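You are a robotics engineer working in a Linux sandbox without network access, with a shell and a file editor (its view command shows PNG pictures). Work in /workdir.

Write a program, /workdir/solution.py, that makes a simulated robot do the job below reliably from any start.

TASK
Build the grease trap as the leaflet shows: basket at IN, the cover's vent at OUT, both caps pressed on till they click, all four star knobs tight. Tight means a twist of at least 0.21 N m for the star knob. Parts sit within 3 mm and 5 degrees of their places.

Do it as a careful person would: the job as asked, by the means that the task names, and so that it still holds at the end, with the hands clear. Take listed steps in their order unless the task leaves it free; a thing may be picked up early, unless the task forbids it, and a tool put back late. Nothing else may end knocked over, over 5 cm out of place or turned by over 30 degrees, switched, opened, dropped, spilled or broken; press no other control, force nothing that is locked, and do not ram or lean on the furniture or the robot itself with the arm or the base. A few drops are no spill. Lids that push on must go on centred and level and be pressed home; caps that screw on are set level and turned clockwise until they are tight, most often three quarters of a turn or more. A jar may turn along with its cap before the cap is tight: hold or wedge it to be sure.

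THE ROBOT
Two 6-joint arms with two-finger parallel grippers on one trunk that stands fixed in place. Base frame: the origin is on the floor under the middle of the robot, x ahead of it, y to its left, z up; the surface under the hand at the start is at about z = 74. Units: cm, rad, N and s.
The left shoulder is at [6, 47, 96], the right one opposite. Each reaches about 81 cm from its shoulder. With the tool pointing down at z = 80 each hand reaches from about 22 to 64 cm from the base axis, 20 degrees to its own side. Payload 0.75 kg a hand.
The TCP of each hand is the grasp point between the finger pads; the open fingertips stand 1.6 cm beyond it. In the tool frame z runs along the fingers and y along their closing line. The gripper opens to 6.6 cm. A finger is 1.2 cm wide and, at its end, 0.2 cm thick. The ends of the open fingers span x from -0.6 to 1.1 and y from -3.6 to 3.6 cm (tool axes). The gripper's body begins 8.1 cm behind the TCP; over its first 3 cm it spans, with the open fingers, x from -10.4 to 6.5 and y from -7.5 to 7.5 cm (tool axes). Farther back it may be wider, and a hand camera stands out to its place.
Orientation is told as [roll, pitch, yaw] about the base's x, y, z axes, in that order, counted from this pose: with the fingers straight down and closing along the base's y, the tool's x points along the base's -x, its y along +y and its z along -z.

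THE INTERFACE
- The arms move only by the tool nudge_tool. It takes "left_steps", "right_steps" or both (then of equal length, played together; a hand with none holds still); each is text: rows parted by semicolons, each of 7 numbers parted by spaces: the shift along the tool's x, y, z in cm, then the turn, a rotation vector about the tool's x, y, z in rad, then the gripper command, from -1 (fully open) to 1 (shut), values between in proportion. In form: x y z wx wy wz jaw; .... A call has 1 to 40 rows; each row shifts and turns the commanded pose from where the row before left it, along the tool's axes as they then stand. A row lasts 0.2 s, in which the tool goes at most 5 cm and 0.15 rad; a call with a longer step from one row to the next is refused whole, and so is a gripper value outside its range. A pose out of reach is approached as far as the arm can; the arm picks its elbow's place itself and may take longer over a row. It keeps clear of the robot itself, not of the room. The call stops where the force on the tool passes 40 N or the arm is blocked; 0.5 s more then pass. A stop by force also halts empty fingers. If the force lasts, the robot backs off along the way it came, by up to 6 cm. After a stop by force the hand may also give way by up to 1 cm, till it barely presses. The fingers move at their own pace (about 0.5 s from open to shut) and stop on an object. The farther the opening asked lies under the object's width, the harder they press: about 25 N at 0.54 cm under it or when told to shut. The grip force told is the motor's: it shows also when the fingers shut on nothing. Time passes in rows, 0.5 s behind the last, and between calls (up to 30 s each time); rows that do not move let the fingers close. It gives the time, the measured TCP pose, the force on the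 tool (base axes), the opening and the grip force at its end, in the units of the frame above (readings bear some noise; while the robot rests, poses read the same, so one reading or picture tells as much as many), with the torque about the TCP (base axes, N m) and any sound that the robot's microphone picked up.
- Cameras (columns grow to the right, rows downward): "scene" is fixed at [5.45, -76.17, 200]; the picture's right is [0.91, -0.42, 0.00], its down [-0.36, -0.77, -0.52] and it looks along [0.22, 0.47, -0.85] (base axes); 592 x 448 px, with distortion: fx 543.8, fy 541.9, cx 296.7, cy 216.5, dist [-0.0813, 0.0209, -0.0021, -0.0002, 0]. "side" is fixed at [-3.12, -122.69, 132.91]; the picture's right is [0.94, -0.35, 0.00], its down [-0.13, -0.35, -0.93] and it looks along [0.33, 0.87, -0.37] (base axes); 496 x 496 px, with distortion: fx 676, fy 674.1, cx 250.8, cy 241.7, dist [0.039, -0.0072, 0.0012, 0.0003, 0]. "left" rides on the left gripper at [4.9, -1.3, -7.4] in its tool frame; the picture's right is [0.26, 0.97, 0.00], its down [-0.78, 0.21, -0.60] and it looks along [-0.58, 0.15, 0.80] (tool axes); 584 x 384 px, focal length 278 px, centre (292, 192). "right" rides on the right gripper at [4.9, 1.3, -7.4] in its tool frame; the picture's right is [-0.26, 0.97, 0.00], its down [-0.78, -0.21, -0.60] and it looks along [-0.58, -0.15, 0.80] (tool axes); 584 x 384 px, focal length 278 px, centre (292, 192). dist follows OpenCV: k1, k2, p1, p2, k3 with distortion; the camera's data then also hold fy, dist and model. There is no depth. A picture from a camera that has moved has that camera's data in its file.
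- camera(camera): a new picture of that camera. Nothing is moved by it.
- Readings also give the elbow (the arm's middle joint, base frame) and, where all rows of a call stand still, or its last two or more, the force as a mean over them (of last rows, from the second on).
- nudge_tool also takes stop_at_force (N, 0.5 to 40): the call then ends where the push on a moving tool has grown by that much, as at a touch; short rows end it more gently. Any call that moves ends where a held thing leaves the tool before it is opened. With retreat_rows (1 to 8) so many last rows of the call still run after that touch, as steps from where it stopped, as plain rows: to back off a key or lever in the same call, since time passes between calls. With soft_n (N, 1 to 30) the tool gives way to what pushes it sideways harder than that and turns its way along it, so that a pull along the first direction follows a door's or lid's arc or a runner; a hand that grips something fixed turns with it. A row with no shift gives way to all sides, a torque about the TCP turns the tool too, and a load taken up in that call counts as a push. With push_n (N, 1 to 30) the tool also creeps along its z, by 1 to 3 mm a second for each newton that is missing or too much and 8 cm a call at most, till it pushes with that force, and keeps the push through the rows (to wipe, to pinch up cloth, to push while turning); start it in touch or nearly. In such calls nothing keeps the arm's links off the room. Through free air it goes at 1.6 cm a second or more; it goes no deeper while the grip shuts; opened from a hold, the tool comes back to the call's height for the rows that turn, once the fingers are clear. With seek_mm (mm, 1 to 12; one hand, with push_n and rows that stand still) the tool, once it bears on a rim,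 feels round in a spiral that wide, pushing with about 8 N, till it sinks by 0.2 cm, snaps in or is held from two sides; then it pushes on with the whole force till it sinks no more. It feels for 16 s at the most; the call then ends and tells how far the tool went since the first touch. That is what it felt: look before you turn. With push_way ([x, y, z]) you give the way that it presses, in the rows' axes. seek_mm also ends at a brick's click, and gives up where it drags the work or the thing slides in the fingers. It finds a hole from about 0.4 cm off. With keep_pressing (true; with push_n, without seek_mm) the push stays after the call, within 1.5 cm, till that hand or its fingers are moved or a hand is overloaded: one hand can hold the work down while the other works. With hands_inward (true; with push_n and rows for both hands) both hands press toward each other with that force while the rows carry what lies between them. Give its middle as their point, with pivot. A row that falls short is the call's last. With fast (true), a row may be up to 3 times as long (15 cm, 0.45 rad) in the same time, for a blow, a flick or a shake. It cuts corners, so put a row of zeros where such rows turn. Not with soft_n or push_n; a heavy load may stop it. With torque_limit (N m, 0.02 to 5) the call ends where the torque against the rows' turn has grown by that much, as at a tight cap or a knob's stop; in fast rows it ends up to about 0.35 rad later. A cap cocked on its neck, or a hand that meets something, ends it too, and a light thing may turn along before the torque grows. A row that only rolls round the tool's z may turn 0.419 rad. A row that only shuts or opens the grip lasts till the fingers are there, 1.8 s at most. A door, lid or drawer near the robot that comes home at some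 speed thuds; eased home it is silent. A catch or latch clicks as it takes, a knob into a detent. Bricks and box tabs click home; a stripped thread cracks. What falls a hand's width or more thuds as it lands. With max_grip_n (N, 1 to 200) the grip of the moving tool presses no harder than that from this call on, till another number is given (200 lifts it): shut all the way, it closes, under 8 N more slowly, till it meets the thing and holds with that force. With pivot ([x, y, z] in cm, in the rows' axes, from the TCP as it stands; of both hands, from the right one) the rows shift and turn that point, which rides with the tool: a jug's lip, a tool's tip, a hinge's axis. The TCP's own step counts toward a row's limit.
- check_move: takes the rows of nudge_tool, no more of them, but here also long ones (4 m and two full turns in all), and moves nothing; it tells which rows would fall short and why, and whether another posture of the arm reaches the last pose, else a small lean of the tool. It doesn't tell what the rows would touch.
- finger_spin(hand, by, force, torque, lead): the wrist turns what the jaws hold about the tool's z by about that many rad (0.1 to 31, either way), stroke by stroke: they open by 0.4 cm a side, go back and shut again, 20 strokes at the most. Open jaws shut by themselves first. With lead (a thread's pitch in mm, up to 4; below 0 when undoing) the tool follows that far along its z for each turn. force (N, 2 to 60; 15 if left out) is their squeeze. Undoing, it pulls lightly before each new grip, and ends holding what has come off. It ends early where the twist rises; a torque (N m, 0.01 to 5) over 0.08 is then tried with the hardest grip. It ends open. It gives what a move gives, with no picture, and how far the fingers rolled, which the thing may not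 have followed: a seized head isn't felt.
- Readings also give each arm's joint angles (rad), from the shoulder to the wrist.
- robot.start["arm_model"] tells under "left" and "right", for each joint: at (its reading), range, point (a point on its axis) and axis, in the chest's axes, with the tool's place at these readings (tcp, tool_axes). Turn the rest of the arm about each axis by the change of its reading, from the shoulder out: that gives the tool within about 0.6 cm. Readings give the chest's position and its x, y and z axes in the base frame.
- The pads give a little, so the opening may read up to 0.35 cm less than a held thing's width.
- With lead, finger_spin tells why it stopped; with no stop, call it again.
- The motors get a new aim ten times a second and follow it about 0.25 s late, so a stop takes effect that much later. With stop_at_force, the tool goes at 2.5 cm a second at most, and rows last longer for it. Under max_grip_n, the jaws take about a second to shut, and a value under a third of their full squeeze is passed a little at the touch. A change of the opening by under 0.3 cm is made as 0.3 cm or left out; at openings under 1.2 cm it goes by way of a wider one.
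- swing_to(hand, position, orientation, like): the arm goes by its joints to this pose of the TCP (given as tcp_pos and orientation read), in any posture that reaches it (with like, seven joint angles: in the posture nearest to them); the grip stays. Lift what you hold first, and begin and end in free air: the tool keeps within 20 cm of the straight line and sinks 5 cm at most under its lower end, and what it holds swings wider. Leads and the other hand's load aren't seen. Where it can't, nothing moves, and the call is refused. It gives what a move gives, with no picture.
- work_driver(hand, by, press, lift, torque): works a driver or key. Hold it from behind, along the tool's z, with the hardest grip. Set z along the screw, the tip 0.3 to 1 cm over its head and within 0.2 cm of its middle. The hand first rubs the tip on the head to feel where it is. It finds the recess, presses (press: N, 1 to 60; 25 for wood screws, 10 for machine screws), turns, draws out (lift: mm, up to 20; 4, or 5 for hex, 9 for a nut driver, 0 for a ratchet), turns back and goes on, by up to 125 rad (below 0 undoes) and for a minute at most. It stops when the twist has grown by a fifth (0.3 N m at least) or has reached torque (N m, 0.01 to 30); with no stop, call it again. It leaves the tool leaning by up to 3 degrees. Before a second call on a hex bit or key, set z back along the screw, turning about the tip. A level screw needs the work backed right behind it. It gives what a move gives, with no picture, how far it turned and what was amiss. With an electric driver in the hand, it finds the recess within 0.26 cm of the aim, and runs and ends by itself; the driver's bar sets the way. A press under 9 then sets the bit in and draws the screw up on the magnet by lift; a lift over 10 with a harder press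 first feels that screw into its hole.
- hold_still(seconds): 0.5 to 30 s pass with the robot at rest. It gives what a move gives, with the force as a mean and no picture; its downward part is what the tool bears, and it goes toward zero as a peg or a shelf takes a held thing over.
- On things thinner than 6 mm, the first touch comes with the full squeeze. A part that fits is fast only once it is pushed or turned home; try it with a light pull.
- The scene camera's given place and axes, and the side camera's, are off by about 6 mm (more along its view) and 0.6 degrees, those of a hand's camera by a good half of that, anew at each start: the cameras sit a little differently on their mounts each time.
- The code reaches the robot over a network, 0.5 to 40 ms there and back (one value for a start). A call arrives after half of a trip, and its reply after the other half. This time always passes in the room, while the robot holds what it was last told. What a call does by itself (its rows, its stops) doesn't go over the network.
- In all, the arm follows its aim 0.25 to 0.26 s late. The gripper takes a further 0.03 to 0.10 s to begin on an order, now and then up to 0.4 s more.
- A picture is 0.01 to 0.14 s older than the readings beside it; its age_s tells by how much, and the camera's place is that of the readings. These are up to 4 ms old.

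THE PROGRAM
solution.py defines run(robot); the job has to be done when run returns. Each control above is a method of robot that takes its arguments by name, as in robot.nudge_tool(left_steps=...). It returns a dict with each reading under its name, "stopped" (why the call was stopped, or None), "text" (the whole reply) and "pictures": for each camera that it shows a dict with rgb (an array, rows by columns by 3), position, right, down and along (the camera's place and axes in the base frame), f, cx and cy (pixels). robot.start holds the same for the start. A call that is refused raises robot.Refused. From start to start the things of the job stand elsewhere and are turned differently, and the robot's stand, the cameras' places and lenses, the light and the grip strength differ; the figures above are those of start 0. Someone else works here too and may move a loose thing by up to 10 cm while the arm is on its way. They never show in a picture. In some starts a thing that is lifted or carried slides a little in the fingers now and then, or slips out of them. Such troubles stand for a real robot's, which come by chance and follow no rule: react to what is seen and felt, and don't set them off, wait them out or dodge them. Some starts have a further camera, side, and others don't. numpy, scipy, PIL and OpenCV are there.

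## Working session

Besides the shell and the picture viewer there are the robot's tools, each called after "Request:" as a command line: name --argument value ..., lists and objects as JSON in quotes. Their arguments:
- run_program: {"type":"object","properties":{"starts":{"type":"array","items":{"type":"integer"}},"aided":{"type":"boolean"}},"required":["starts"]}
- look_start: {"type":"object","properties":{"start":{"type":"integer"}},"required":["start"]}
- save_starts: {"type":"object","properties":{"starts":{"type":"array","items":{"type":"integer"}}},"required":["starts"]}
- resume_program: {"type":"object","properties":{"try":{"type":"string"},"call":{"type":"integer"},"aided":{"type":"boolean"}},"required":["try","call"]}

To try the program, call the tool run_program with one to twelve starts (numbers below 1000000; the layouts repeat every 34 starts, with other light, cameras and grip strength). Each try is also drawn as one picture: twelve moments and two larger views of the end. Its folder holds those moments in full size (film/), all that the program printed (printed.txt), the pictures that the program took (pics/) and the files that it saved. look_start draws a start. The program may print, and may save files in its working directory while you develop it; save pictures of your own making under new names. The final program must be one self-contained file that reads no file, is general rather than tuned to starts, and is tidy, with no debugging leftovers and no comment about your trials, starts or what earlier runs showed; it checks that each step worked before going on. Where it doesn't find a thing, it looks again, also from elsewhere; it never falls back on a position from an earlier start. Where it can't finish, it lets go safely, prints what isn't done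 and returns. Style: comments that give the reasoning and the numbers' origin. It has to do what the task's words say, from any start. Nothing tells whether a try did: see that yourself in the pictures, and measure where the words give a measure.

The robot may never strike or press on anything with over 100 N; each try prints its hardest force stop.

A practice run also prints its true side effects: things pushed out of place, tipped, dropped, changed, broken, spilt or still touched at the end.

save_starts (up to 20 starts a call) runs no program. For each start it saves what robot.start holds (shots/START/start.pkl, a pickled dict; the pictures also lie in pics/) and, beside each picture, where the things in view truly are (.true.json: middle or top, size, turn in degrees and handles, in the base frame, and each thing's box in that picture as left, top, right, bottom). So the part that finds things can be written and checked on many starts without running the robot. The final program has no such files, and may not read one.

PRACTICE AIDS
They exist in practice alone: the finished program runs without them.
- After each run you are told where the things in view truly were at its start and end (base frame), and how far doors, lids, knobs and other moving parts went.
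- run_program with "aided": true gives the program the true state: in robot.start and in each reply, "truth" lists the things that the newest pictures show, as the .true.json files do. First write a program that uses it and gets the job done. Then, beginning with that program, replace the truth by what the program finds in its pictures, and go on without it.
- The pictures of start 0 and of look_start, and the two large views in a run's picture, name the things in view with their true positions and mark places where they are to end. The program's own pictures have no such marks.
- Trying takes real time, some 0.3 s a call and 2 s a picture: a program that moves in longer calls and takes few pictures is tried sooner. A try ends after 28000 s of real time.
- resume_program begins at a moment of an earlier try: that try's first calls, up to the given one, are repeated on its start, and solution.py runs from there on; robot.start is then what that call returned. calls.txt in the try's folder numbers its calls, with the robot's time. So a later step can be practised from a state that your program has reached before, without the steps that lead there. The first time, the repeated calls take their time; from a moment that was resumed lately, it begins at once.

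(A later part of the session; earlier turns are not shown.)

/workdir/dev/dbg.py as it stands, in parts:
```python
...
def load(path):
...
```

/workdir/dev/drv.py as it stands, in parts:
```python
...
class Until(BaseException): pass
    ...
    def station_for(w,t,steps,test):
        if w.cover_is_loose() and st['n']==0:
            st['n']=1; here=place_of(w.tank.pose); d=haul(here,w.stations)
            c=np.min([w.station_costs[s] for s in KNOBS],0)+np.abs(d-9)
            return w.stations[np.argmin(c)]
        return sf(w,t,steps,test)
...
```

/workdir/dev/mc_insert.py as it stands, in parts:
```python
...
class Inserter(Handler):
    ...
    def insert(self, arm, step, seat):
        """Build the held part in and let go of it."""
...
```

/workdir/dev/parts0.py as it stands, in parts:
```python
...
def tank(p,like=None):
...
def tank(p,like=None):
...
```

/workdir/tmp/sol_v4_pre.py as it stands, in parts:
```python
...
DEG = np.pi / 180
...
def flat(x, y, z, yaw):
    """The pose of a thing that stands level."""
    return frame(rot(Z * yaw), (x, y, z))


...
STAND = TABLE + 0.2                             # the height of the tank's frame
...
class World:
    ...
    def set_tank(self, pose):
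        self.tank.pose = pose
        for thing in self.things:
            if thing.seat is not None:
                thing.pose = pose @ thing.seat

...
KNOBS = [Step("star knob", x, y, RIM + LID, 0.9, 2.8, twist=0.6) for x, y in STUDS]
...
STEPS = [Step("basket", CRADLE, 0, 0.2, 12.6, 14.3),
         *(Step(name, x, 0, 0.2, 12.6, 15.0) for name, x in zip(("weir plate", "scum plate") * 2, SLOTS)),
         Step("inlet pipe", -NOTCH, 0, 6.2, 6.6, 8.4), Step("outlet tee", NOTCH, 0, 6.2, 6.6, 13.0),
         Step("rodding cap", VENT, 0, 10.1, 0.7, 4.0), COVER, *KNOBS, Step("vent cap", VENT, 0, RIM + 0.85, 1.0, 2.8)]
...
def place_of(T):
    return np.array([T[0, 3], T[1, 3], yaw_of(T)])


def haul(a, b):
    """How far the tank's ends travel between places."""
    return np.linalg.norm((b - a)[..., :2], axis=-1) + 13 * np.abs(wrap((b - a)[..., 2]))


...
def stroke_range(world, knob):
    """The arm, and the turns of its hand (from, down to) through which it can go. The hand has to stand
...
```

```bash
cd /workdir && export OMP_NUM_THREADS=1 && ls runs/057_start258/ | head -40; grep -h "CK" runs/057_start258/out.txt | head -50; cat tmp/ed.py; cat dev/m3_parts.py
```

```text
calls.txt
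ck_1007.pkl
ck_1017.pkl
ck_105.pkl
ck_115.pkl
ck_138.pkl
ck_149.pkl
ck_172.pkl
ck_185.pkl
ck_208.pkl
ck_221.pkl
ck_252.pkl
ck_263.pkl
ck_286.pkl
ck_334.pkl
ck_357.pkl
ck_369.pkl
ck_390.pkl
ck_400.pkl
ck_419.pkl
ck_432.pkl
ck_455.pkl
ck_51.pkl
ck_544.pkl
ck_557.pkl
ck_604.pkl
ck_690.pkl
ck_743.pkl
ck_793.pkl
ck_82.pkl
ck_884.pkl
ck_894.pkl
ck_925.pkl
cmd.pkl
film
film.png
first_call
fits.pkl
out.txt
pics
51 CK step0 166s cpu51
82 CK insert0 256s cpu55
105 CK step1 288s cpu57
115 CK insert1 313s cpu58
138 CK step2 342s cpu60
149 CK insert2 362s cpu61
172 CK step3 392s cpu63
185 CK insert3 419s cpu64
208 CK step4 447s cpu66
221 CK insert4 476s cpu67
252 CK step5 513s cpu69
263 CK insert5 540s cpu70
286 CK step6 570s cpu73
334 CK insert6 676s cpu79
357 CK step7 707s cpu82
369 CK insert7 742s cpu90
390 CK step8 777s cpu94
400 CK insert8 802s cpu95
419 CK step9 835s cpu99
432 CK insert9 861s cpu105
455 CK screw9 884s cpu107
544 CK step10 1124s cpu112
557 CK insert10 1148s cpu116
604 CK screw10 1203s cpu118
690 CK step11 1441s cpu121
743 CK insert11 1551s cpu128
793 CK screw11 1620s cpu131
884 CK step12 1865s cpu133
894 CK insert12 1886s cpu139
925 CK screw12 1931s cpu142
1007 CK step13 2158s cpu144
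1017 CK insert13 2180s cpu150
def sub(path,*pairs):
    p='/workdir/dev/'+path; s=open(p).read()
    for a,b in zip(pairs[::2],pairs[1::2]):
        assert s.count(a)==1,(path,s.count(a),a[:80])
        s=s.replace(a,b)
    open(p,'w').write(s)
def cut(path,a,b,new):
    """Replace from the start of a up to (not including) b; b=None: to the end."""
    p='/workdir/dev/'+path; s=open(p).read()
    assert s.count(a)==1,(path,s.count(a),a); i=s.index(a); j=len(s) if b is None else s.index(b,i+1)
    open(p,'w').write(s[:i]+new+s[j:])
from m2_shape import *
# ======================================================================================
# The kit. All sizes were measured by fitting these shapes to close pictures of the parts.
# Each frame has z up when the part is built in, and x along the flow, from IN to OUT.
# ======================================================================================
BOTH = (-1, 1)
TABLE = 74.0
STAND = TABLE + 0.2                             # the height of the tank's frame
RIM = 12.8                                      # top of the tank's walls and flanges
FLOOR = 0.3                                     # the walls are as thick
RIBS = 2.9                                      # from one plate's slot to the next
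SLOTS = -4.0 + RIBS * np.arange(4)
CRADLE = -8.5
NOTCH = 12.85                                   # middle of the end walls
STUDS = [(x, y) for x in (-10.0, 10.0) for y in (-8.9, 8.9)]
STUD_TOP = 14.2
FITTINGS = ("inlet pipe", "outlet tee")
RISER = -3.25                                   # the tee's upright pipe, from its plate
VENT = 9.6
LID = 0.5                                       # thickness of the cover


def tank_shape():
    solids, lines = [box(-13, 13, -8, 8, 0, FLOOR), box(7.43, 11.8, -0.3, 0.3, FLOOR, 1.45)], []
    solids += [pipe(stud, 2, RIM, STUD_TOP, 0.29) for stud in STUDS]
    for s in BOTH:
        solids += [box(-13, 13, s * 7.7, s * 8, FLOOR, RIM), box(-13, 13, s * 8, s * 9.88, RIM - 0.4, RIM),
                   box(s * 12.7, s * 13, -7.7, 7.7, FLOOR, 7)]
        lines.append(((-13, s * 8, RIM), (13, s * 8, RIM)))        # the seam between wall and flange
        for u in BOTH:
            solids.append(prism([(u * 1.85, 7), (u * 7.7, 7), (u * 7.7, RIM), (u * 2.1, RIM), (u * 1.85, 12.4)],
                                0, s * 12.7, s * 13))
            for x in SLOTS:                                        # ribs, flared at the top
                a, b = x + u * 0.3, x + u * 0.55
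                solids += [prism(outline, 1, s * 7.1, s * 7.7) for outline in (
                    [(FLOOR, a), (11.9, a), (11.9, b), (FLOOR, b)],
                    [(11.9, a), (12.66, a + u * 0.22), (12.66, a + u * 0.32), (11.9, b)])]
        lean = s * np.array([0, 0.62, 0.74, 0.3])                  # the cradle's walls form a funnel
        heights = (FLOOR, 1.95, 1.95, FLOOR)
        solids += [prism(list(zip(heights, CRADLE + s * 3.02 + lean)), 1, -4.03, 4.03),
                   prism(list(zip(s * 5.63 + lean, heights)), 0, CRADLE - 2.5, CRADLE + 2.5)]
    return Shape(solids, 0.8, lines)


def basket_shape():
    solids = [box(-2.9, 2.9, -5.5, 5.5, 0, 0.25), box(-0.6, 0.6, -5.5, 5.5, 10.7, 11.8)]
    for s in BOTH:
        solids += [box(s * 2.65, s * 2.9, -5.5, 5.5, 0.25, 6), box(-2.65, 2.65, s * 5.25, s * 5.5, 0.25, 6),
                   box(-0.6, 0.6, s * 5.2, s * 5.5, 6, 10.7)]
    return Shape(solids, 0.4)


def plate_shape(low, high):
    """A baffle that is open between these heights."""
    solids = [box(-0.2, 0.2, s * 5.55, s * 7.55, low, high) for s in BOTH]
    solids += [box(-0.2, 0.2, -7.55, 7.55, a, b) for a, b in ((0, low), (high, 12.2)) if b > a]
    return Shape(solids, 0.4)


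def fitting_shape(*inner):
    """A plate with a groove for the tank's wall and a stub outside (+x), and what it has inside."""
    cheeks = [prism([(0, s * 0.55), (6.4, s * 0.55), (6.4, s * 0.21), (0.5, s * 0.21), (0, s * 0.47)], 1, -2.6, 2.6)
              for s in BOTH]
    return Shape([box(-0.21, 0.21, -1.8, 1.8, 0.6, 6.4), *cheeks, pipe((0, 2.6), 0, 0.55, 2.6, 1.6, 1.38), *inner],
                 0.25)


def cover_shape():
    solids = [box(-13, 13, -9.9, 9.9, 0, LID), box(-4.45, 4.45, -0.68, 0.68, 3.0, 4.05),
              *(box(s * 3.05, s * 4.15, -0.6, 0.6, LID, 3.0) for s in BOTH),
              pipe((VENT, 0), 2, LID, 0.85, 1.5), pipe((VENT, 0), 2, 0.85, 1.85, 1.02, 0.72)]
    label = [(-6.05, -6.53, LID), (6.05, -6.53, LID), (6.05, -3.5, LID), (-6.05, -3.5, LID)]
    return Shape(solids, 0.5, list(zip(label, np.roll(label, 1, 0))),
                 [(np.array([*stud, LID]), 2, 0.35) for stud in STUDS])


def closed_tank_shape():
    hull = Shape([box(-13, 13, -8, 8, 0, RIM), box(-13, 13, -9.88, 9.88, RIM - 0.4, RIM),
                  *(pipe(stud, 2, RIM, STUD_TOP, 0.29) for stud in STUDS)], 0.5)
    return joined([(cover_shape(), shift(RIM * Z)), (hull, np.eye(4))], 0.5)


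def knob_shape():
    lobes = np.array([(1.56, 0.05), (1.43, 0.25), (0.95, 0.55), (-0.95, 0.55), (-1.43, 0.25), (-1.56, 0.05)])
    lobes = np.vstack([lobes, -lobes])
    solids = [prism(lobes @ rot(Z * k * np.pi / 3)[:2, :2], 2, 0.52, 1.6) for k in range(3)]
    for solid in solids:                        # the lobes are rounded: only their upper and lower edges show
        del solid.lines[:len(lobes)]
    return Shape(solids + [pipe((0, 0), 2, 0, 0.52, 0.7)], 0.15, rings=[(1.6 * Z, 2, 0.31)])


def rack_shape():
    """The board with the four plate slots and the two notched stands for the pipes."""
    solids = [box(-13, 13, -16, 16, 0, 0.8)]
    solids += [box(x + s * 0.4, x + s * 0.8, -0.5, 15.5, 0.8, 2.8) for x in RACK_SLOTS for s in BOTH]
    for x, notch, top in ((-8.0, 2.6, 6.3), (7.25, 6.4, 10.25)):
        solids.append(box(x - 0.15, x + 0.15, -12.4, -5.6, 0.8, notch))
        solids += [box(x - 0.15, x + 0.15, -9 + s * 1.85, -9 + s * 3.4, notch, top) for s in BOTH]
    return Shape(solids, 0.5)


RACK_SLOTS = (-10.55, -6.95, -3.35, 0.25)
SHAPES = {
    "tank": tank_shape(),
    "basket": basket_shape(),
    "weir plate": plate_shape(7.15, 10.2),
    "scum plate": plate_shape(0, 3.5),
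    "inlet pipe": fitting_shape(pipe((0, 2.6), 0, -2.6, -0.55, 1.6, 1.38)),
    "outlet tee": fitting_shape(pipe((0, 2.6), 0, -1.8, -0.55, 1.6), pipe((RISER, 0), 2, -4.8, 4.6, 1.6, 1.38)),
    "rodding cap": Shape([pipe((0, 0), 2, 0.7, 2.3, 1.83), pipe((0, 0), 2, 0, 0.7, 1.3)], 0.2),
    "cover": cover_shape(),
    "closed tank": closed_tank_shape(),
    "stud": Shape([pipe((0, 0), 2, 0, 0.76, 0.29)], 0.1, rings=[(0.9 * Z, 2, 0.19)]),       # the end above the cover
    "star knob": knob_shape(),
    "vent cap": Shape([pipe((0, 0), 2, 0, 1.6, 1.42)], 0.2, rings=[(0 * Z, 2, 1.05)]),
    "rack": rack_shape(),
    "board": Shape([box(-14, 14, -16, 16, 0, 0.8)], 0.8),
}
```

```bash
cd /workdir && cat dev/m7_find.py dev/m1_geom.py
```

```text
from m6_calib import *
# ======================================================================================
# Finding: a part's colour tells where it is, its outline how it lies, its edges the exact pose.
# ======================================================================================
LYING = TABLE + 0.4                             # loose things lie on the table, or 0.8 cm higher on a board


def rest_poses(shape, turns):
    """The ways in which a shape with this many like sides can lie on the plane z = 0."""
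    grid = shape.middle + shape.half * np.random.default_rng(0).uniform(-1, 1, (20000, 3))
    weight = grid[shape.depth(grid) > 0].mean(0)
    planes = ConvexHull(shape.corners).equations
    heights = -(planes[:, :3] @ weight + planes[:, 3])
    downs, poses = [], []
    for k in np.argsort(heights):
        down = planes[k, :3]
        # It stays on a face if its centre of weight is over that face, or all but.
        if ((planes[:, :3] @ (weight + heights[k] * down) + planes[:, 3]).max() < 0.02
                and all(down @ rot(Z * n * 2 * np.pi / turns) @ d < 0.97 for d in downs for n in range(turns))):
            downs.append(down)
            axis = unit(np.cross(down, -Z)) if abs(down[2]) < 0.9999 else X
            poses.append(frame(rot(axis * np.arccos(np.clip(-down[2], -1, 1))), -planes[k, 3] * Z))
    return poses


class Kind:
    """What a sort of thing looks like. It is the same after 1 / turns of a turn about its z."""

    def __init__(self, name, colour, turns, tumbles=True, painted=None):
        self.name, self.colour, self.turns, self.shape = name, colour, turns, SHAPES[name]
        self.rests = rest_poses(self.shape, turns) if tumbles else [np.eye(4)]
        self.bodies = [solid.corners for solid in self.shape.solids]
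        self.painted = painted or self.bodies
        self.filled = False                     # whether other parts hide much of its colour
        # For keeping clear of other things: points 1.2 cm apart on its edges, and 2.5 cm apart in between.
        spans = [zip(corners.min(0), corners.max(0)) for corners in self.bodies]
        grids = np.vstack([list(product(*(np.linspace(a, b, int((b - a) / 2.5) + 2) for a, b in span)))
                           for span in spans])
        points = np.vstack([self.shape.points, grids[self.shape.depth(grids) > -0.01]])
        self.balls = np.pad(points[np.unique(np.floor(points / 1.2), axis=0, return_index=True)[1]], ((0, 0), (0, 1)))


def rack_slot(k):
    return shift(RACK_SLOTS[k], 7.5, 0.8)


RACK_STAND = shift(-8.0, -9.0, 2.0)
PLATES = ("weir plate", "weir plate", "scum plate", "scum plate")       # as they come in the rack
SHAPES["full rack"] = joined([(SHAPES["rack"], np.eye(4)),
                              *((SHAPES[name], rack_slot(k)) for k, name in enumerate(PLATES))], 0.7)
KINDS = {kind.name: kind for kind in (
    Kind("tank", "blue", 1, False, [solid.corners for solid in (box(-13, 13, -8, 8, 0, RIM),
                                                                 box(-13, 13, -9.9, 9.9, RIM - 0.4, RIM))]),
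    Kind("closed tank", "blue", 1, False), Kind("cover", "blue", 1, False),
    Kind("full rack", "yellow", 1, False, [solid.corners for solid in SHAPES["full rack"].solids[-6:]]),
    Kind("rack", "plywood", 1, False), Kind("board", "plywood", 2, False),
    Kind("basket", "orange", 2), Kind("weir plate", "pale", 2), Kind("scum plate", "yellow", 2),
    Kind("inlet pipe", "grey", 2), Kind("outlet tee", "dark", 1), Kind("star knob", "dark", 6),
    Kind("rodding cap", "red", 12), Kind("vent cap", "green", 12))}


def in_work_area(points):
    """The hands reach no farther; the leaflet and the box of cloths with their like colours lie beyond."""
    return (points[..., 0] > 20) & (points[..., 0] < 77) & (np.abs(points[..., 1]) < 72)


def colours(view):
    """Masks by colour ratios, which neither shade nor exposure changes. The limits lie midway between the
    kit's colours; the greys are told from the table's wood as this picture shows it."""
    r, g, b = (np.log(cv2.GaussianBlur(view.rgb, (0, 0), 0.8) + 10) - view.cast).transpose(2, 0, 1)
    red, blue, warm, value = r - g, b - g, r - b, view.rgb.mean(2)
    masks = {"blue": binary_fill_holes(warm < -0.15),           # tank and cover bear white labels
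             "green": (red < -0.2) & (blue < -0.2), "red": (red > 0.5) & (blue > -0.35 * red),
             "orange": (red > 0.33) & (blue < -0.3 * red) & (blue > -1.9 * red),
             "yellow": (red > 0) & (blue < -0.5) & (blue < -2.3 * red)}
    spots = view.on_plane(np.indices(value.shape)[::-1].transpose(1, 2, 0), TABLE)
    wood = view.free & in_work_area(spots) & (warm > 0.15) & (warm < 0.65) & (red > 0) & (value > 60)
    tone, light = (np.percentile(warm[wood], 40), np.percentile(value[wood], 60)) if wood.any() else (0.25, 180)
    wood &= (warm > 0.62 * tone) & (value > 0.6 * light)
    wood = cv2.morphologyEx(wood.astype(np.uint8), cv2.MORPH_OPEN, np.ones((5, 5), np.uint8))
    table = np.zeros_like(wood)                 # the floor beyond it is grey as well
    if wood.any():
        cv2.fillConvexPoly(table, cv2.convexHull(cv2.findNonZero(wood)), 1)
        masks["plywood"] = (wood > 0) & (cv2.blur(blue, (5, 5)) < np.percentile(blue[wood > 0], 75) - 0.07)
    masks["table"] = table > 0
    plain = (warm > -0.2) & (red > -0.2) & (red < 0.3)
    masks["grey"] = plain & ((warm < 0.45 * tone) | (warm < 0.9 * tone) & (value < 0.58 * light))
    masks["dark"], masks["pale"] = masks["grey"] & (value < 0.8 * light), masks["grey"] & (value > 0.6 * light)
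    return masks


class Outlines:
    """Where a picture has a kind's colour, and where it would if the thing lay there, on a floor this high."""

    def __init__(self, view, kind, others, floor=LYING):
        self.view, self.kind, self.floor = view, kind, floor
        if view.colours is None:
            view.colours = colours(view)
        bodies = [apply(T, solid.corners) for shape, T in others for solid in shape.solids]
        above = [body for body in bodies if body[:, 2].max() > floor + 0.7]
        under = view.silhouette([body for body in bodies if abs(body[:, 2].max() - floor) < 0.7]) > 0
        self.known = view.free & (cv2.dilate(view.silhouette(above), np.ones((5, 5), np.uint8)) == 0)
        if floor > LYING:
            self.known &= under
        elif kind.colour in ("dark", "grey", "pale"):
            self.known &= under | view.colours["table"]
        elif kind.colour == "plywood":          # the other board looks the same
            self.known &= ~under
        self.mask = self.known & view.colours.get(kind.colour, False)
        if kind.filled:
            gaudy = self.known & np.any([view.colours[name] for name in ("blue", "orange", "yellow", "red")], 0)
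            gaudy = cv2.morphologyEx(gaudy.astype(np.uint8), cv2.MORPH_OPEN, np.ones((3, 3), np.uint8))
            gaudy = cv2.morphologyEx(gaudy, cv2.MORPH_CLOSE, np.ones((21, 21), np.uint8))
            for contour in cv2.findContours(gaudy, cv2.RETR_EXTERNAL, cv2.CHAIN_APPROX_SIMPLE)[0]:
                cv2.fillConvexPoly(gaudy, cv2.convexHull(contour), 1)
            self.mask = self.known & (gaudy > 0)

    def match(self, T):
        """The share of the outline at T that can be seen, and how well this and the colour cover each other."""
        outline = self.view.silhouette([apply(T, corners) for corners in self.kind.painted])
        rim = 2 * int(0.2 * np.sqrt(outline.sum())) + 1
        around = cv2.dilate(outline, np.ones((rim, rim), np.uint8)) > 0
        seen = self.known & (outline > 0)
        return seen.sum() / max(outline.sum(), 1), (seen & self.mask).sum() / max((seen | around & self.mask).sum(), 1)

    def guesses(self, near=None):
        """For each patch of colour, the poses at rest whose outlines match it best."""
        view, kind = self.view, self.kind
        corners = np.vstack(kind.painted)
        middle, radius = (corners.min(0) + corners.max(0)) / 2, norm(np.ptp(corners, axis=0)) / 2
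        floor = TABLE if kind.name.endswith(("tank", "rack", "board")) else self.floor
        rests = [(n, turn(Z * yaw) @ rest) for n, rest in enumerate(kind.rests)
                 for yaw in np.arange(0, 2 * np.pi / (kind.turns if abs(rest[2, 2]) > 0.99 else 1) - 0.01, np.pi / 12)]
        patches = cv2.dilate(self.mask.astype(np.uint8), np.ones((31, 31) if kind.colour == "plywood" else (3, 3)))
        _, labels, stats, centres = cv2.connectedComponentsWithStats(patches)
        for k in 1 + np.argsort(-stats[1:, cv2.CC_STAT_AREA]):
            spot = view.on_plane(centres[k], floor + apply(kind.rests[0], middle)[2])
            size = radius * view.f[0] / ((spot - view.pose[:3, 3]) @ view.pose[:3, 2])
            blob = self.mask & (labels == k)
            if (not in_work_area(spot) or not 0.25 * size ** 2 < blob.sum() < 9 * size ** 2 or size < 5
                    or near is not None and norm(spot[:2] - near[:2]) > radius + 2):
                continue
            # Patch and outlines are drawn at a scale that makes the thing 40 pixels across.
            scale = 20 / size
            warp = np.c_[scale * np.eye(2), 48 - scale * centres[k]]
            patch, known = (cv2.warpAffine(cv2.GaussianBlur(a.astype(np.float32), (0, 0), 0.4 / scale), warp, (97, 97))
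                            for a in (blob, self.known))
            scored = []
            for n, rest in rests:
                height = floor + apply(rest, middle)[2]
                at = view.on_plane(centres[k], height) - rest[:3, :3] @ middle
                outline = np.zeros((61, 61), np.uint8)
                for body in kind.painted:
                    pixels = (view.project(body @ rest[:3, :3].T + at) - centres[k]) * scale + 30
                    cv2.fillConvexPoly(outline, cv2.convexHull(np.rint(16 * pixels).astype(np.int32)), 1, shift=4)
                both, seen = (cv2.matchTemplate(a, outline.astype(np.float32), cv2.TM_CCORR) for a in (patch, known))
                overlaps = both / (seen + patch.sum() - both + 0.1 * (outline.sum() - seen))
                # A patch that is larger than the outline may be several things that touch.
                for _ in range(4 if blob.sum() > 1.15 * outline.sum() / scale ** 2 else 1):
                    _, overlap, _, best = cv2.minMaxLoc(overlaps)
                    cv2.circle(overlaps, best, 4, 0, -1)
                    at = view.on_plane(centres[k] + (np.array(best) - 18) / scale, height) - rest[:3, :3] @ middle
                    scored.append((overlap, n, frame(rest[:3, :3], at)))
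            scored.sort(key=lambda entry: -entry[0])
            room = [10] if len(kind.rests) == 1 else [2] * len(kind.rests)
            for overlap, n, T in scored:
                if room[n] and overlap > max(0.3, 0.78 * scored[0][0]):
                    room[n] -= 1
                    yield T


def find(kind, views, others, near=None, hint=None, floor=LYING):
    """The best fit of a thing of this kind, none of the others, that the first view shows; or None.
    `near` limits the search to that place, and `hint` is a pose to try besides those at rest."""
    view, best = views[0], None
    outlines = Outlines(view, kind, others, floor)
    cov = spread(0.3 + 0.05 * kind.shape.radius, 0.4, 7 if len(kind.rests) > 1 else 1, 7)
    if view.arm is None:
        cov = cov + spread(0.8, 0.5, 0.7, 0)
    elif not view.arm.calibrated:
        cov = cov + spread(2, 2, 4, 0)
    guesses = [*([] if hint is None else [hint]), *outlines.guesses(near)]
    if near is not None and kind.shape.radius < 3:          # a small part may lean on a board's edge
        guesses += [shift(0.2 * Z) @ turn(28 * DEG * rot(k * np.pi / 4 * Z) @ X, about=apply(T, kind.shape.middle)) @ T
                    for T in guesses[:4] for k in range(8)]
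    for T in guesses:
        found = fit(kind.shape, T, cov, views, others, keep=2)
        if found and found.count > 25:
            seen, overlap = outlines.match(found.pose)
            # A small round part looks much the same from all sides; it is more likely to stand than to lie.
            found.merit = found.share * overlap ** 0.5 * min(seen / 0.6, 1) * (1 if tilt_of(found.pose) < 0.5 else 0.87)
            if found.share > 0.35 and seen > 0.35 and overlap > 0.35 and (best is None or found.merit > best.merit):
                best = found
    return best
import re
from copy import copy
from itertools import chain as concat, product
from types import SimpleNamespace

import cv2
import numpy as np
from scipy.linalg import block_diag
from scipy.ndimage import binary_fill_holes
from scipy.spatial import ConvexHull
from scipy.spatial.transform import Rotation


class Setback(Exception):
    """A step went wrong in a way that another try may mend."""


# A picture that shows nothing, or a choice among no candidates, comes up as one of the latter two.
MISHAPS = (Setback, ValueError, IndexError)


# ======================================================================================
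# Rigid motions. A pose is a 4 x 4 matrix; lengths are in cm.
# ======================================================================================
X, Y, Z = np.eye(3)
DEG = np.pi / 180


def rot(vector):
    return cv2.Rodrigues(np.asarray(vector, float))[0]


def rotvec(R):
    return Rotation.from_matrix(R[:3, :3]).as_rotvec()


def frame(R=np.eye(3), p=(0, 0, 0)):
    T = np.eye(4)
    T[:3, :3], T[:3, 3] = R, p
    return T


def shift(*p):
    return frame(p=np.ravel(p))


def turn(vector, about=(0, 0, 0)):
    R = rot(vector)
    return frame(R, about - R @ about)


def inv(T):
    return frame(T[:3, :3].T, -T[:3, :3].T @ T[:3, 3])


def apply(T, points):
    return np.asarray(points) @ T[:3, :3].T + T[:3, 3]


def unit(v):
    return v / (np.linalg.norm(v, axis=-1, keepdims=True) + 1e-12)


def norm(v):
    return float(np.linalg.norm(v))


def wrap(angle, period=2 * np.pi):
    return (angle + period / 2) % period - period / 2


def flat(x, y, z, yaw):
    """The pose of a thing that stands level."""
    return frame(rot(Z * yaw), (x, y, z))


def yaw_of(T):
    return np.arctan2(T[1, 0], T[0, 0])


def tilt_of(T):
    return np.arccos(np.clip(T[2, 2], -1, 1))


def moved(T, step):
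    """T shifted by step[:3] and turned by step[3:] about its own origin, in the outer axes."""
    return frame(rot(step[3:]) @ T[:3, :3], T[:3, 3] + step[:3])


def step_to(A, B):
    """The step with moved(A, step) == B."""
    return np.r_[B[:3, 3] - A[:3, 3], rotvec(B[:3, :3] @ A[:3, :3].T)]


def spread(xy, z, tilt, yaw):
    """Covariance of a pose from its standard deviations in cm and degrees."""
    return np.diag(np.array([xy, xy, z, tilt * DEG, tilt * DEG, yaw * DEG]) ** 2)


def in_axes(cov, R):
    """A pose covariance told along the columns of R, in the outer axes."""
    B = np.kron(np.eye(2), R[:3, :3])
    return B @ cov @ B.T
```

```bash
cd /workdir && export OMP_NUM_THREADS=1 && cat > tmp/t130.py <<'E'
import sys; sys.path.insert(0,'/workdir/dev')
from me_main import *
from dbg import *
f=lambda p:None if p is None else '(%.1f,%.1f,%.0f)'%(p[0],p[1],p[2]/DEG)
w=load('/workdir/runs/057_start258/ck_793.pkl')
knob=w.part
st=[s for s in KNOBS if np.allclose(s.seat[:2,3],(10,-8.9))][0]
w.todo=[st]+[s for s in KNOBS if np.allclose(s.seat[:2,3],(10,8.9))]+[STEPS[-1]]
knob.seat=flat(10,-8.9,knob.seat[2,3],0)
for x,y,a in ((48,-0.3,114.5),(48,-0.3,115.5),(47.9,-0.1,114),(48.2,-0.3,115.5),(48.4,-0.3,116)):
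    w.set_tank(flat(x,y,STAND,a*DEG))
    try: stroke_range(w,knob); ok=True
    except Setback: ok=False
    try: g=w.station_for(knob,w.todo,lambda:stroke_range(w,knob))
    except Setback as e: print(e); continue
    print(knob.middle,'reach ok',ok,'goal',f(g),g is not None and haul(place_of(w.tank.pose),g))
E
python tmp/t130.py
```

```text
Traceback (most recent call last):
  File "/workdir/tmp/t130.py", line 14, in <module>
    try: g=w.station_for(knob,w.todo,lambda:stroke_range(w,knob))
           ~~~~~~~~~~~~~^^^^^^^^^^^^^^^^^^^^^^^^^^^^^^^^^^^^^^^^^
  File "/workdir/dev/ma_station.py", line 95, in station_for
    costs = np.array([self.rate(thing, steps[0]), *(self.station_costs[step] for step in steps[1:])]).T
                     ^^^^^^^^^^^^^^^^^^^^^^^^^^^^^^^^^^^^^^^^^^^^^^^^^^^^^^^^^^^^^^^^^^^^^^^^^^^^^^^
  File "/workdir/dev/ma_station.py", line 95, in <genexpr>
    costs = np.array([self.rate(thing, steps[0]), *(self.station_costs[step] for step in steps[1:])]).T
                                                    ~~~~~~~~~~~~~~~~~~^^^^^^
KeyError: <m9_plan.Step object at 0x7f8e647a7e10>
```

```bash
cd /workdir && export OMP_NUM_THREADS=1 && sed -i 's/^knob=w.part/knob=w.part; allsteps=list(w.station_costs); KNOBS[:]=allsteps[9:13]; STEPS[:]=allsteps/' tmp/t130.py && python tmp/t130.py
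```

```text
[51.95 12.49 88.9 ] reach ok True goal (48.0,-0.5,130) 3.716838442768575
[51.73 12.56 88.9 ] reach ok True goal None False
[51.96 12.66 88.9 ] reach ok True goal (48.0,-0.5,130) 4.042595406709971
[51.93 12.56 88.9 ] reach ok True goal None False
[52.02 12.59 88.9 ] reach ok True goal None False
```

```bash
cd /workdir && export OMP_NUM_THREADS=1 && cat >> tmp/t130.py <<'E'
print(w.left.offsets/DEG)
for off in (2,3,4,5):
  w.left.offsets[2]=off*DEG
  for x,y,a in ((48,-0.3,114.5),(48,-0.3,115.5),(47.9,-0.1,114),(48.2,-0.3,115.5),(48.4,-0.3,116)):
    w.set_tank(flat(x,y,STAND,a*DEG))
    try: stroke_range(w,knob); ok=True
    except Setback: ok=False
    try: g=w.station_for(knob,w.todo,lambda:stroke_range(w,knob))
    except Setback as e: print(off,'raised',e); continue
    print(off,knob.middle,'reach ok',ok,'goal',f(g),g is not None and round(haul(place_of(w.tank.pose),g),2))
E
python tmp/t130.py
```

```text
[51.95 12.49 88.9 ] reach ok True goal (48.0,-0.5,130) 3.716838442768575
[51.73 12.56 88.9 ] reach ok True goal None False
[51.96 12.66 88.9 ] reach ok True goal (48.0,-0.5,130) 4.042595406709971
[51.93 12.56 88.9 ] reach ok True goal None False
[52.02 12.59 88.9 ] reach ok True goal None False
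[-1.14  0.03 -0.08  1.09  1.51  0.03]
2 [51.95 12.49 88.9 ] reach ok False goal (48.0,-0.5,130) 3.72
2 [51.73 12.56 88.9 ] reach ok False goal (42.0,-3.5,120) 7.82
2 [51.96 12.66 88.9 ] reach ok False goal (48.0,-0.5,130) 4.04
2 [51.93 12.56 88.9 ] reach ok False goal (43.5,-2.0,120) 6.02
2 [52.02 12.59 88.9 ] reach ok False goal (43.5,-2.0,120) 6.09
3 [51.95 12.49 88.9 ] reach ok False goal (48.0,-0.5,130) 3.72
3 [51.73 12.56 88.9 ] reach ok False goal (42.0,-3.5,120) 7.82
3 [51.96 12.66 88.9 ] reach ok False goal (48.0,-0.5,130) 4.04
3 [51.93 12.56 88.9 ] reach ok False goal (43.5,-2.0,120) 6.02
3 [52.02 12.59 88.9 ] reach ok False goal (43.5,-2.0,120) 6.09
4 [51.95 12.49 88.9 ] reach ok False goal (48.0,-0.5,130) 3.72
4 [51.73 12.56 88.9 ] reach ok False goal (42.0,-3.5,120) 7.82
4 [51.96 12.66 88.9 ] reach ok False goal (48.0,-0.5,130) 4.04
4 [51.93 12.56 88.9 ] reach ok False goal (43.5,-2.0,120) 6.02
4 [52.02 12.59 88.9 ] reach ok False goal (43.5,-2.0,120) 6.09
5 [51.95 12.49 88.9 ] reach ok False goal (48.0,-0.5,130) 3.72
5 [51.73 12.56 88.9 ] reach ok False goal (42.0,-3.5,120) 7.82
5 [51.96 12.66 88.9 ] reach ok False goal (48.0,-0.5,130) 4.04
5 [51.93 12.56 88.9 ] reach ok False goal (43.5,-2.0,120) 6.02
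5 [52.02 12.59 88.9 ] reach ok False goal (43.5,-2.0,120) 6.09
```

```bash
cd /workdir && sed -n 745,800p runs/058_start273/calls.txt | awk '{printf "%s:%s:%s ",$1,$2,substr($4,1,3)}'; ls runs/058_start273/pics | tail -80 | grep png | tr '\n' ' '
```

```text
745:1589.3:cam 746:1589.3:cam 747:1596.3:nud 748:1596.4:cam 749:1596.4:cam 750:1605.1:nud 751:1608.0:nud 752:1608.1:cam 753:1608.1:cam 754:1609.8:nud 755:1611.7:nud 756:1613.7:nud 757:1613.7:cam 758:1613.8:cam 759:1618.9:nud 760:1622.2:nud 761:1622.3:cam 762:1625.7:nud 763:1625.7:cam 764:1629.0:nud 765:1629.0:cam 766:1632.5:nud 767:1632.5:cam 768:1634.8:nud 769:1634.8:cam 770:1639.0:nud 771:1639.0:cam 772:1642.3:nud 773:1642.4:cam 774:1645.8:nud 775:1645.8:cam 776:1648.1:nud 777:1648.1:cam 778:1652.3:nud 779:1652.3:cam 780:1655.7:nud 781:1655.7:cam 782:1659.1:nud 783:1659.1:cam 784:1661.5:nud 785:1661.5:cam 786:1665.6:nud 787:1665.7:cam 788:1669.0:nud 789:1669.0:cam 790:1672.4:nud 791:1672.4:cam 792:1674.9:nud 793:1674.9:cam 794:1679.1:nud 795:1679.1:cam 796:1682.4:nud 797:1682.5:cam 798:1685.8:nud 799:1685.9:cam 800:1688.2:nud 804_left.png 805_right.png 809_left.png 810_right.png 814_left.png 815_right.png 818_right.png 820_right.png 822_right.png 824_right.png 826_right.png 828_right.png 830_right.png 832_right.png 834_right.png 836_right.png 838_right.png 840_right.png 842_right.png 844_right.png 846_right.png 848_right.png 850_right.png 852_right.png 854_right.png 856_right.png 858_right.png 860_right.png 863_right.png 865_right.png 867_right.png 869_right.png 871_right.png 873_right.png 875_right.png 877_right.png 879_right.png 881_right.png 883_right.png 885_right.png 
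```

```bash
cd /workdir && for r in 04[5-9] 05[0-9]; do cat runs/${r}_start*/out.txt runs/${r}_start*/printed.txt 2>/dev/null; done | grep -E "^(basket|weir plate|scum plate|inlet pipe|outlet tee|rodding cap|cover|star knob|vent cap|looking round|a look is left out|withdrawing)" | sed -E 's/[0-9]+\.[0-9]+/N/g' | sort | uniq -c | sort -rn | head -60; ls -d runs/04[5-9]* runs/05* | wc -l; grep -c PRESS runs/05[0-7]*/out.txt | grep -v ":0"
```

```text
     14 star knob: the star knob is no longer where it was
      9 weir plate: no grasp reaches the weir plate and its place
      9 vent cap: the vent cap is nowhere to be seen
      9 star knob: the star knob is nowhere to be seen
      9 star knob: neither hand can turn the knob there
      9 rodding cap: the right hand has no place to look from
      9 rodding cap: no grasp reaches the rodding cap and its place
      8 star knob: the loose cover has to be checked again
      7 vent cap: no free way for the left arm
      7 basket: the tank is no longer where it was
      6 basket: neither hand can draw the tank on
      4 star knob: the tank is no longer where it was
      4 star knob: the left arm has not got where it was sent
      3 rodding cap: the rodding cap is no longer where it was
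      3 outlet tee: the outlet tee sticks N cm over its seat
      2 weir plate: the weir plate did not come up
      2 weir plate: as it is held, the weir plate does not reach its place
      2 vent cap: the right arm has not got where it was sent
      2 outlet tee: the tank is no longer where it was
      2 outlet tee: the outlet tee is not seen in the fingers
      2 outlet tee: the fingers missed the tank: they stand N cm apart
      1 weir plate: the weir plate does not go in
      1 weir plate: the right arm was stopped: stopped in row 6 (right hand): the held thing left the tool; the commanded pose is now the measured one
      1 weir plate: the right arm does not reach that far
      1 star knob: the star knob is not seen in the fingers
      1 star knob: the star knob did not come up
      1 star knob: the right arm has not got where it was sent
      1 star knob: the left arm was stopped: stopped in row 5 (left hand): the force on the tool passed its limit at 40 N (the readings are from after the stop); the commanded pose is now the measured one
      1 star knob: the knob is not seen on its stud
      1 star knob: the knob does not go on its stud
      1 scum plate: the scum plate sticks N cm over its seat
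      1 scum plate: the scum plate did not come up
      1 outlet tee: the right arm was stopped: stopped in row 7 (right hand): the held thing left the tool; the commanded pose is now the measured one
      1 inlet pipe: the tank is no longer where it was
      1 inlet pipe: the inlet pipe is no longer where it was
      1 cover: the left arm was stopped: stopped in row 6 (left hand): the held thing left the tool; the commanded pose is now the measured one
      1 cover: the left arm does not reach that far
      1 cover: as it is held, the cover does not reach its place
100
runs/053_start250/out.txt:1
```

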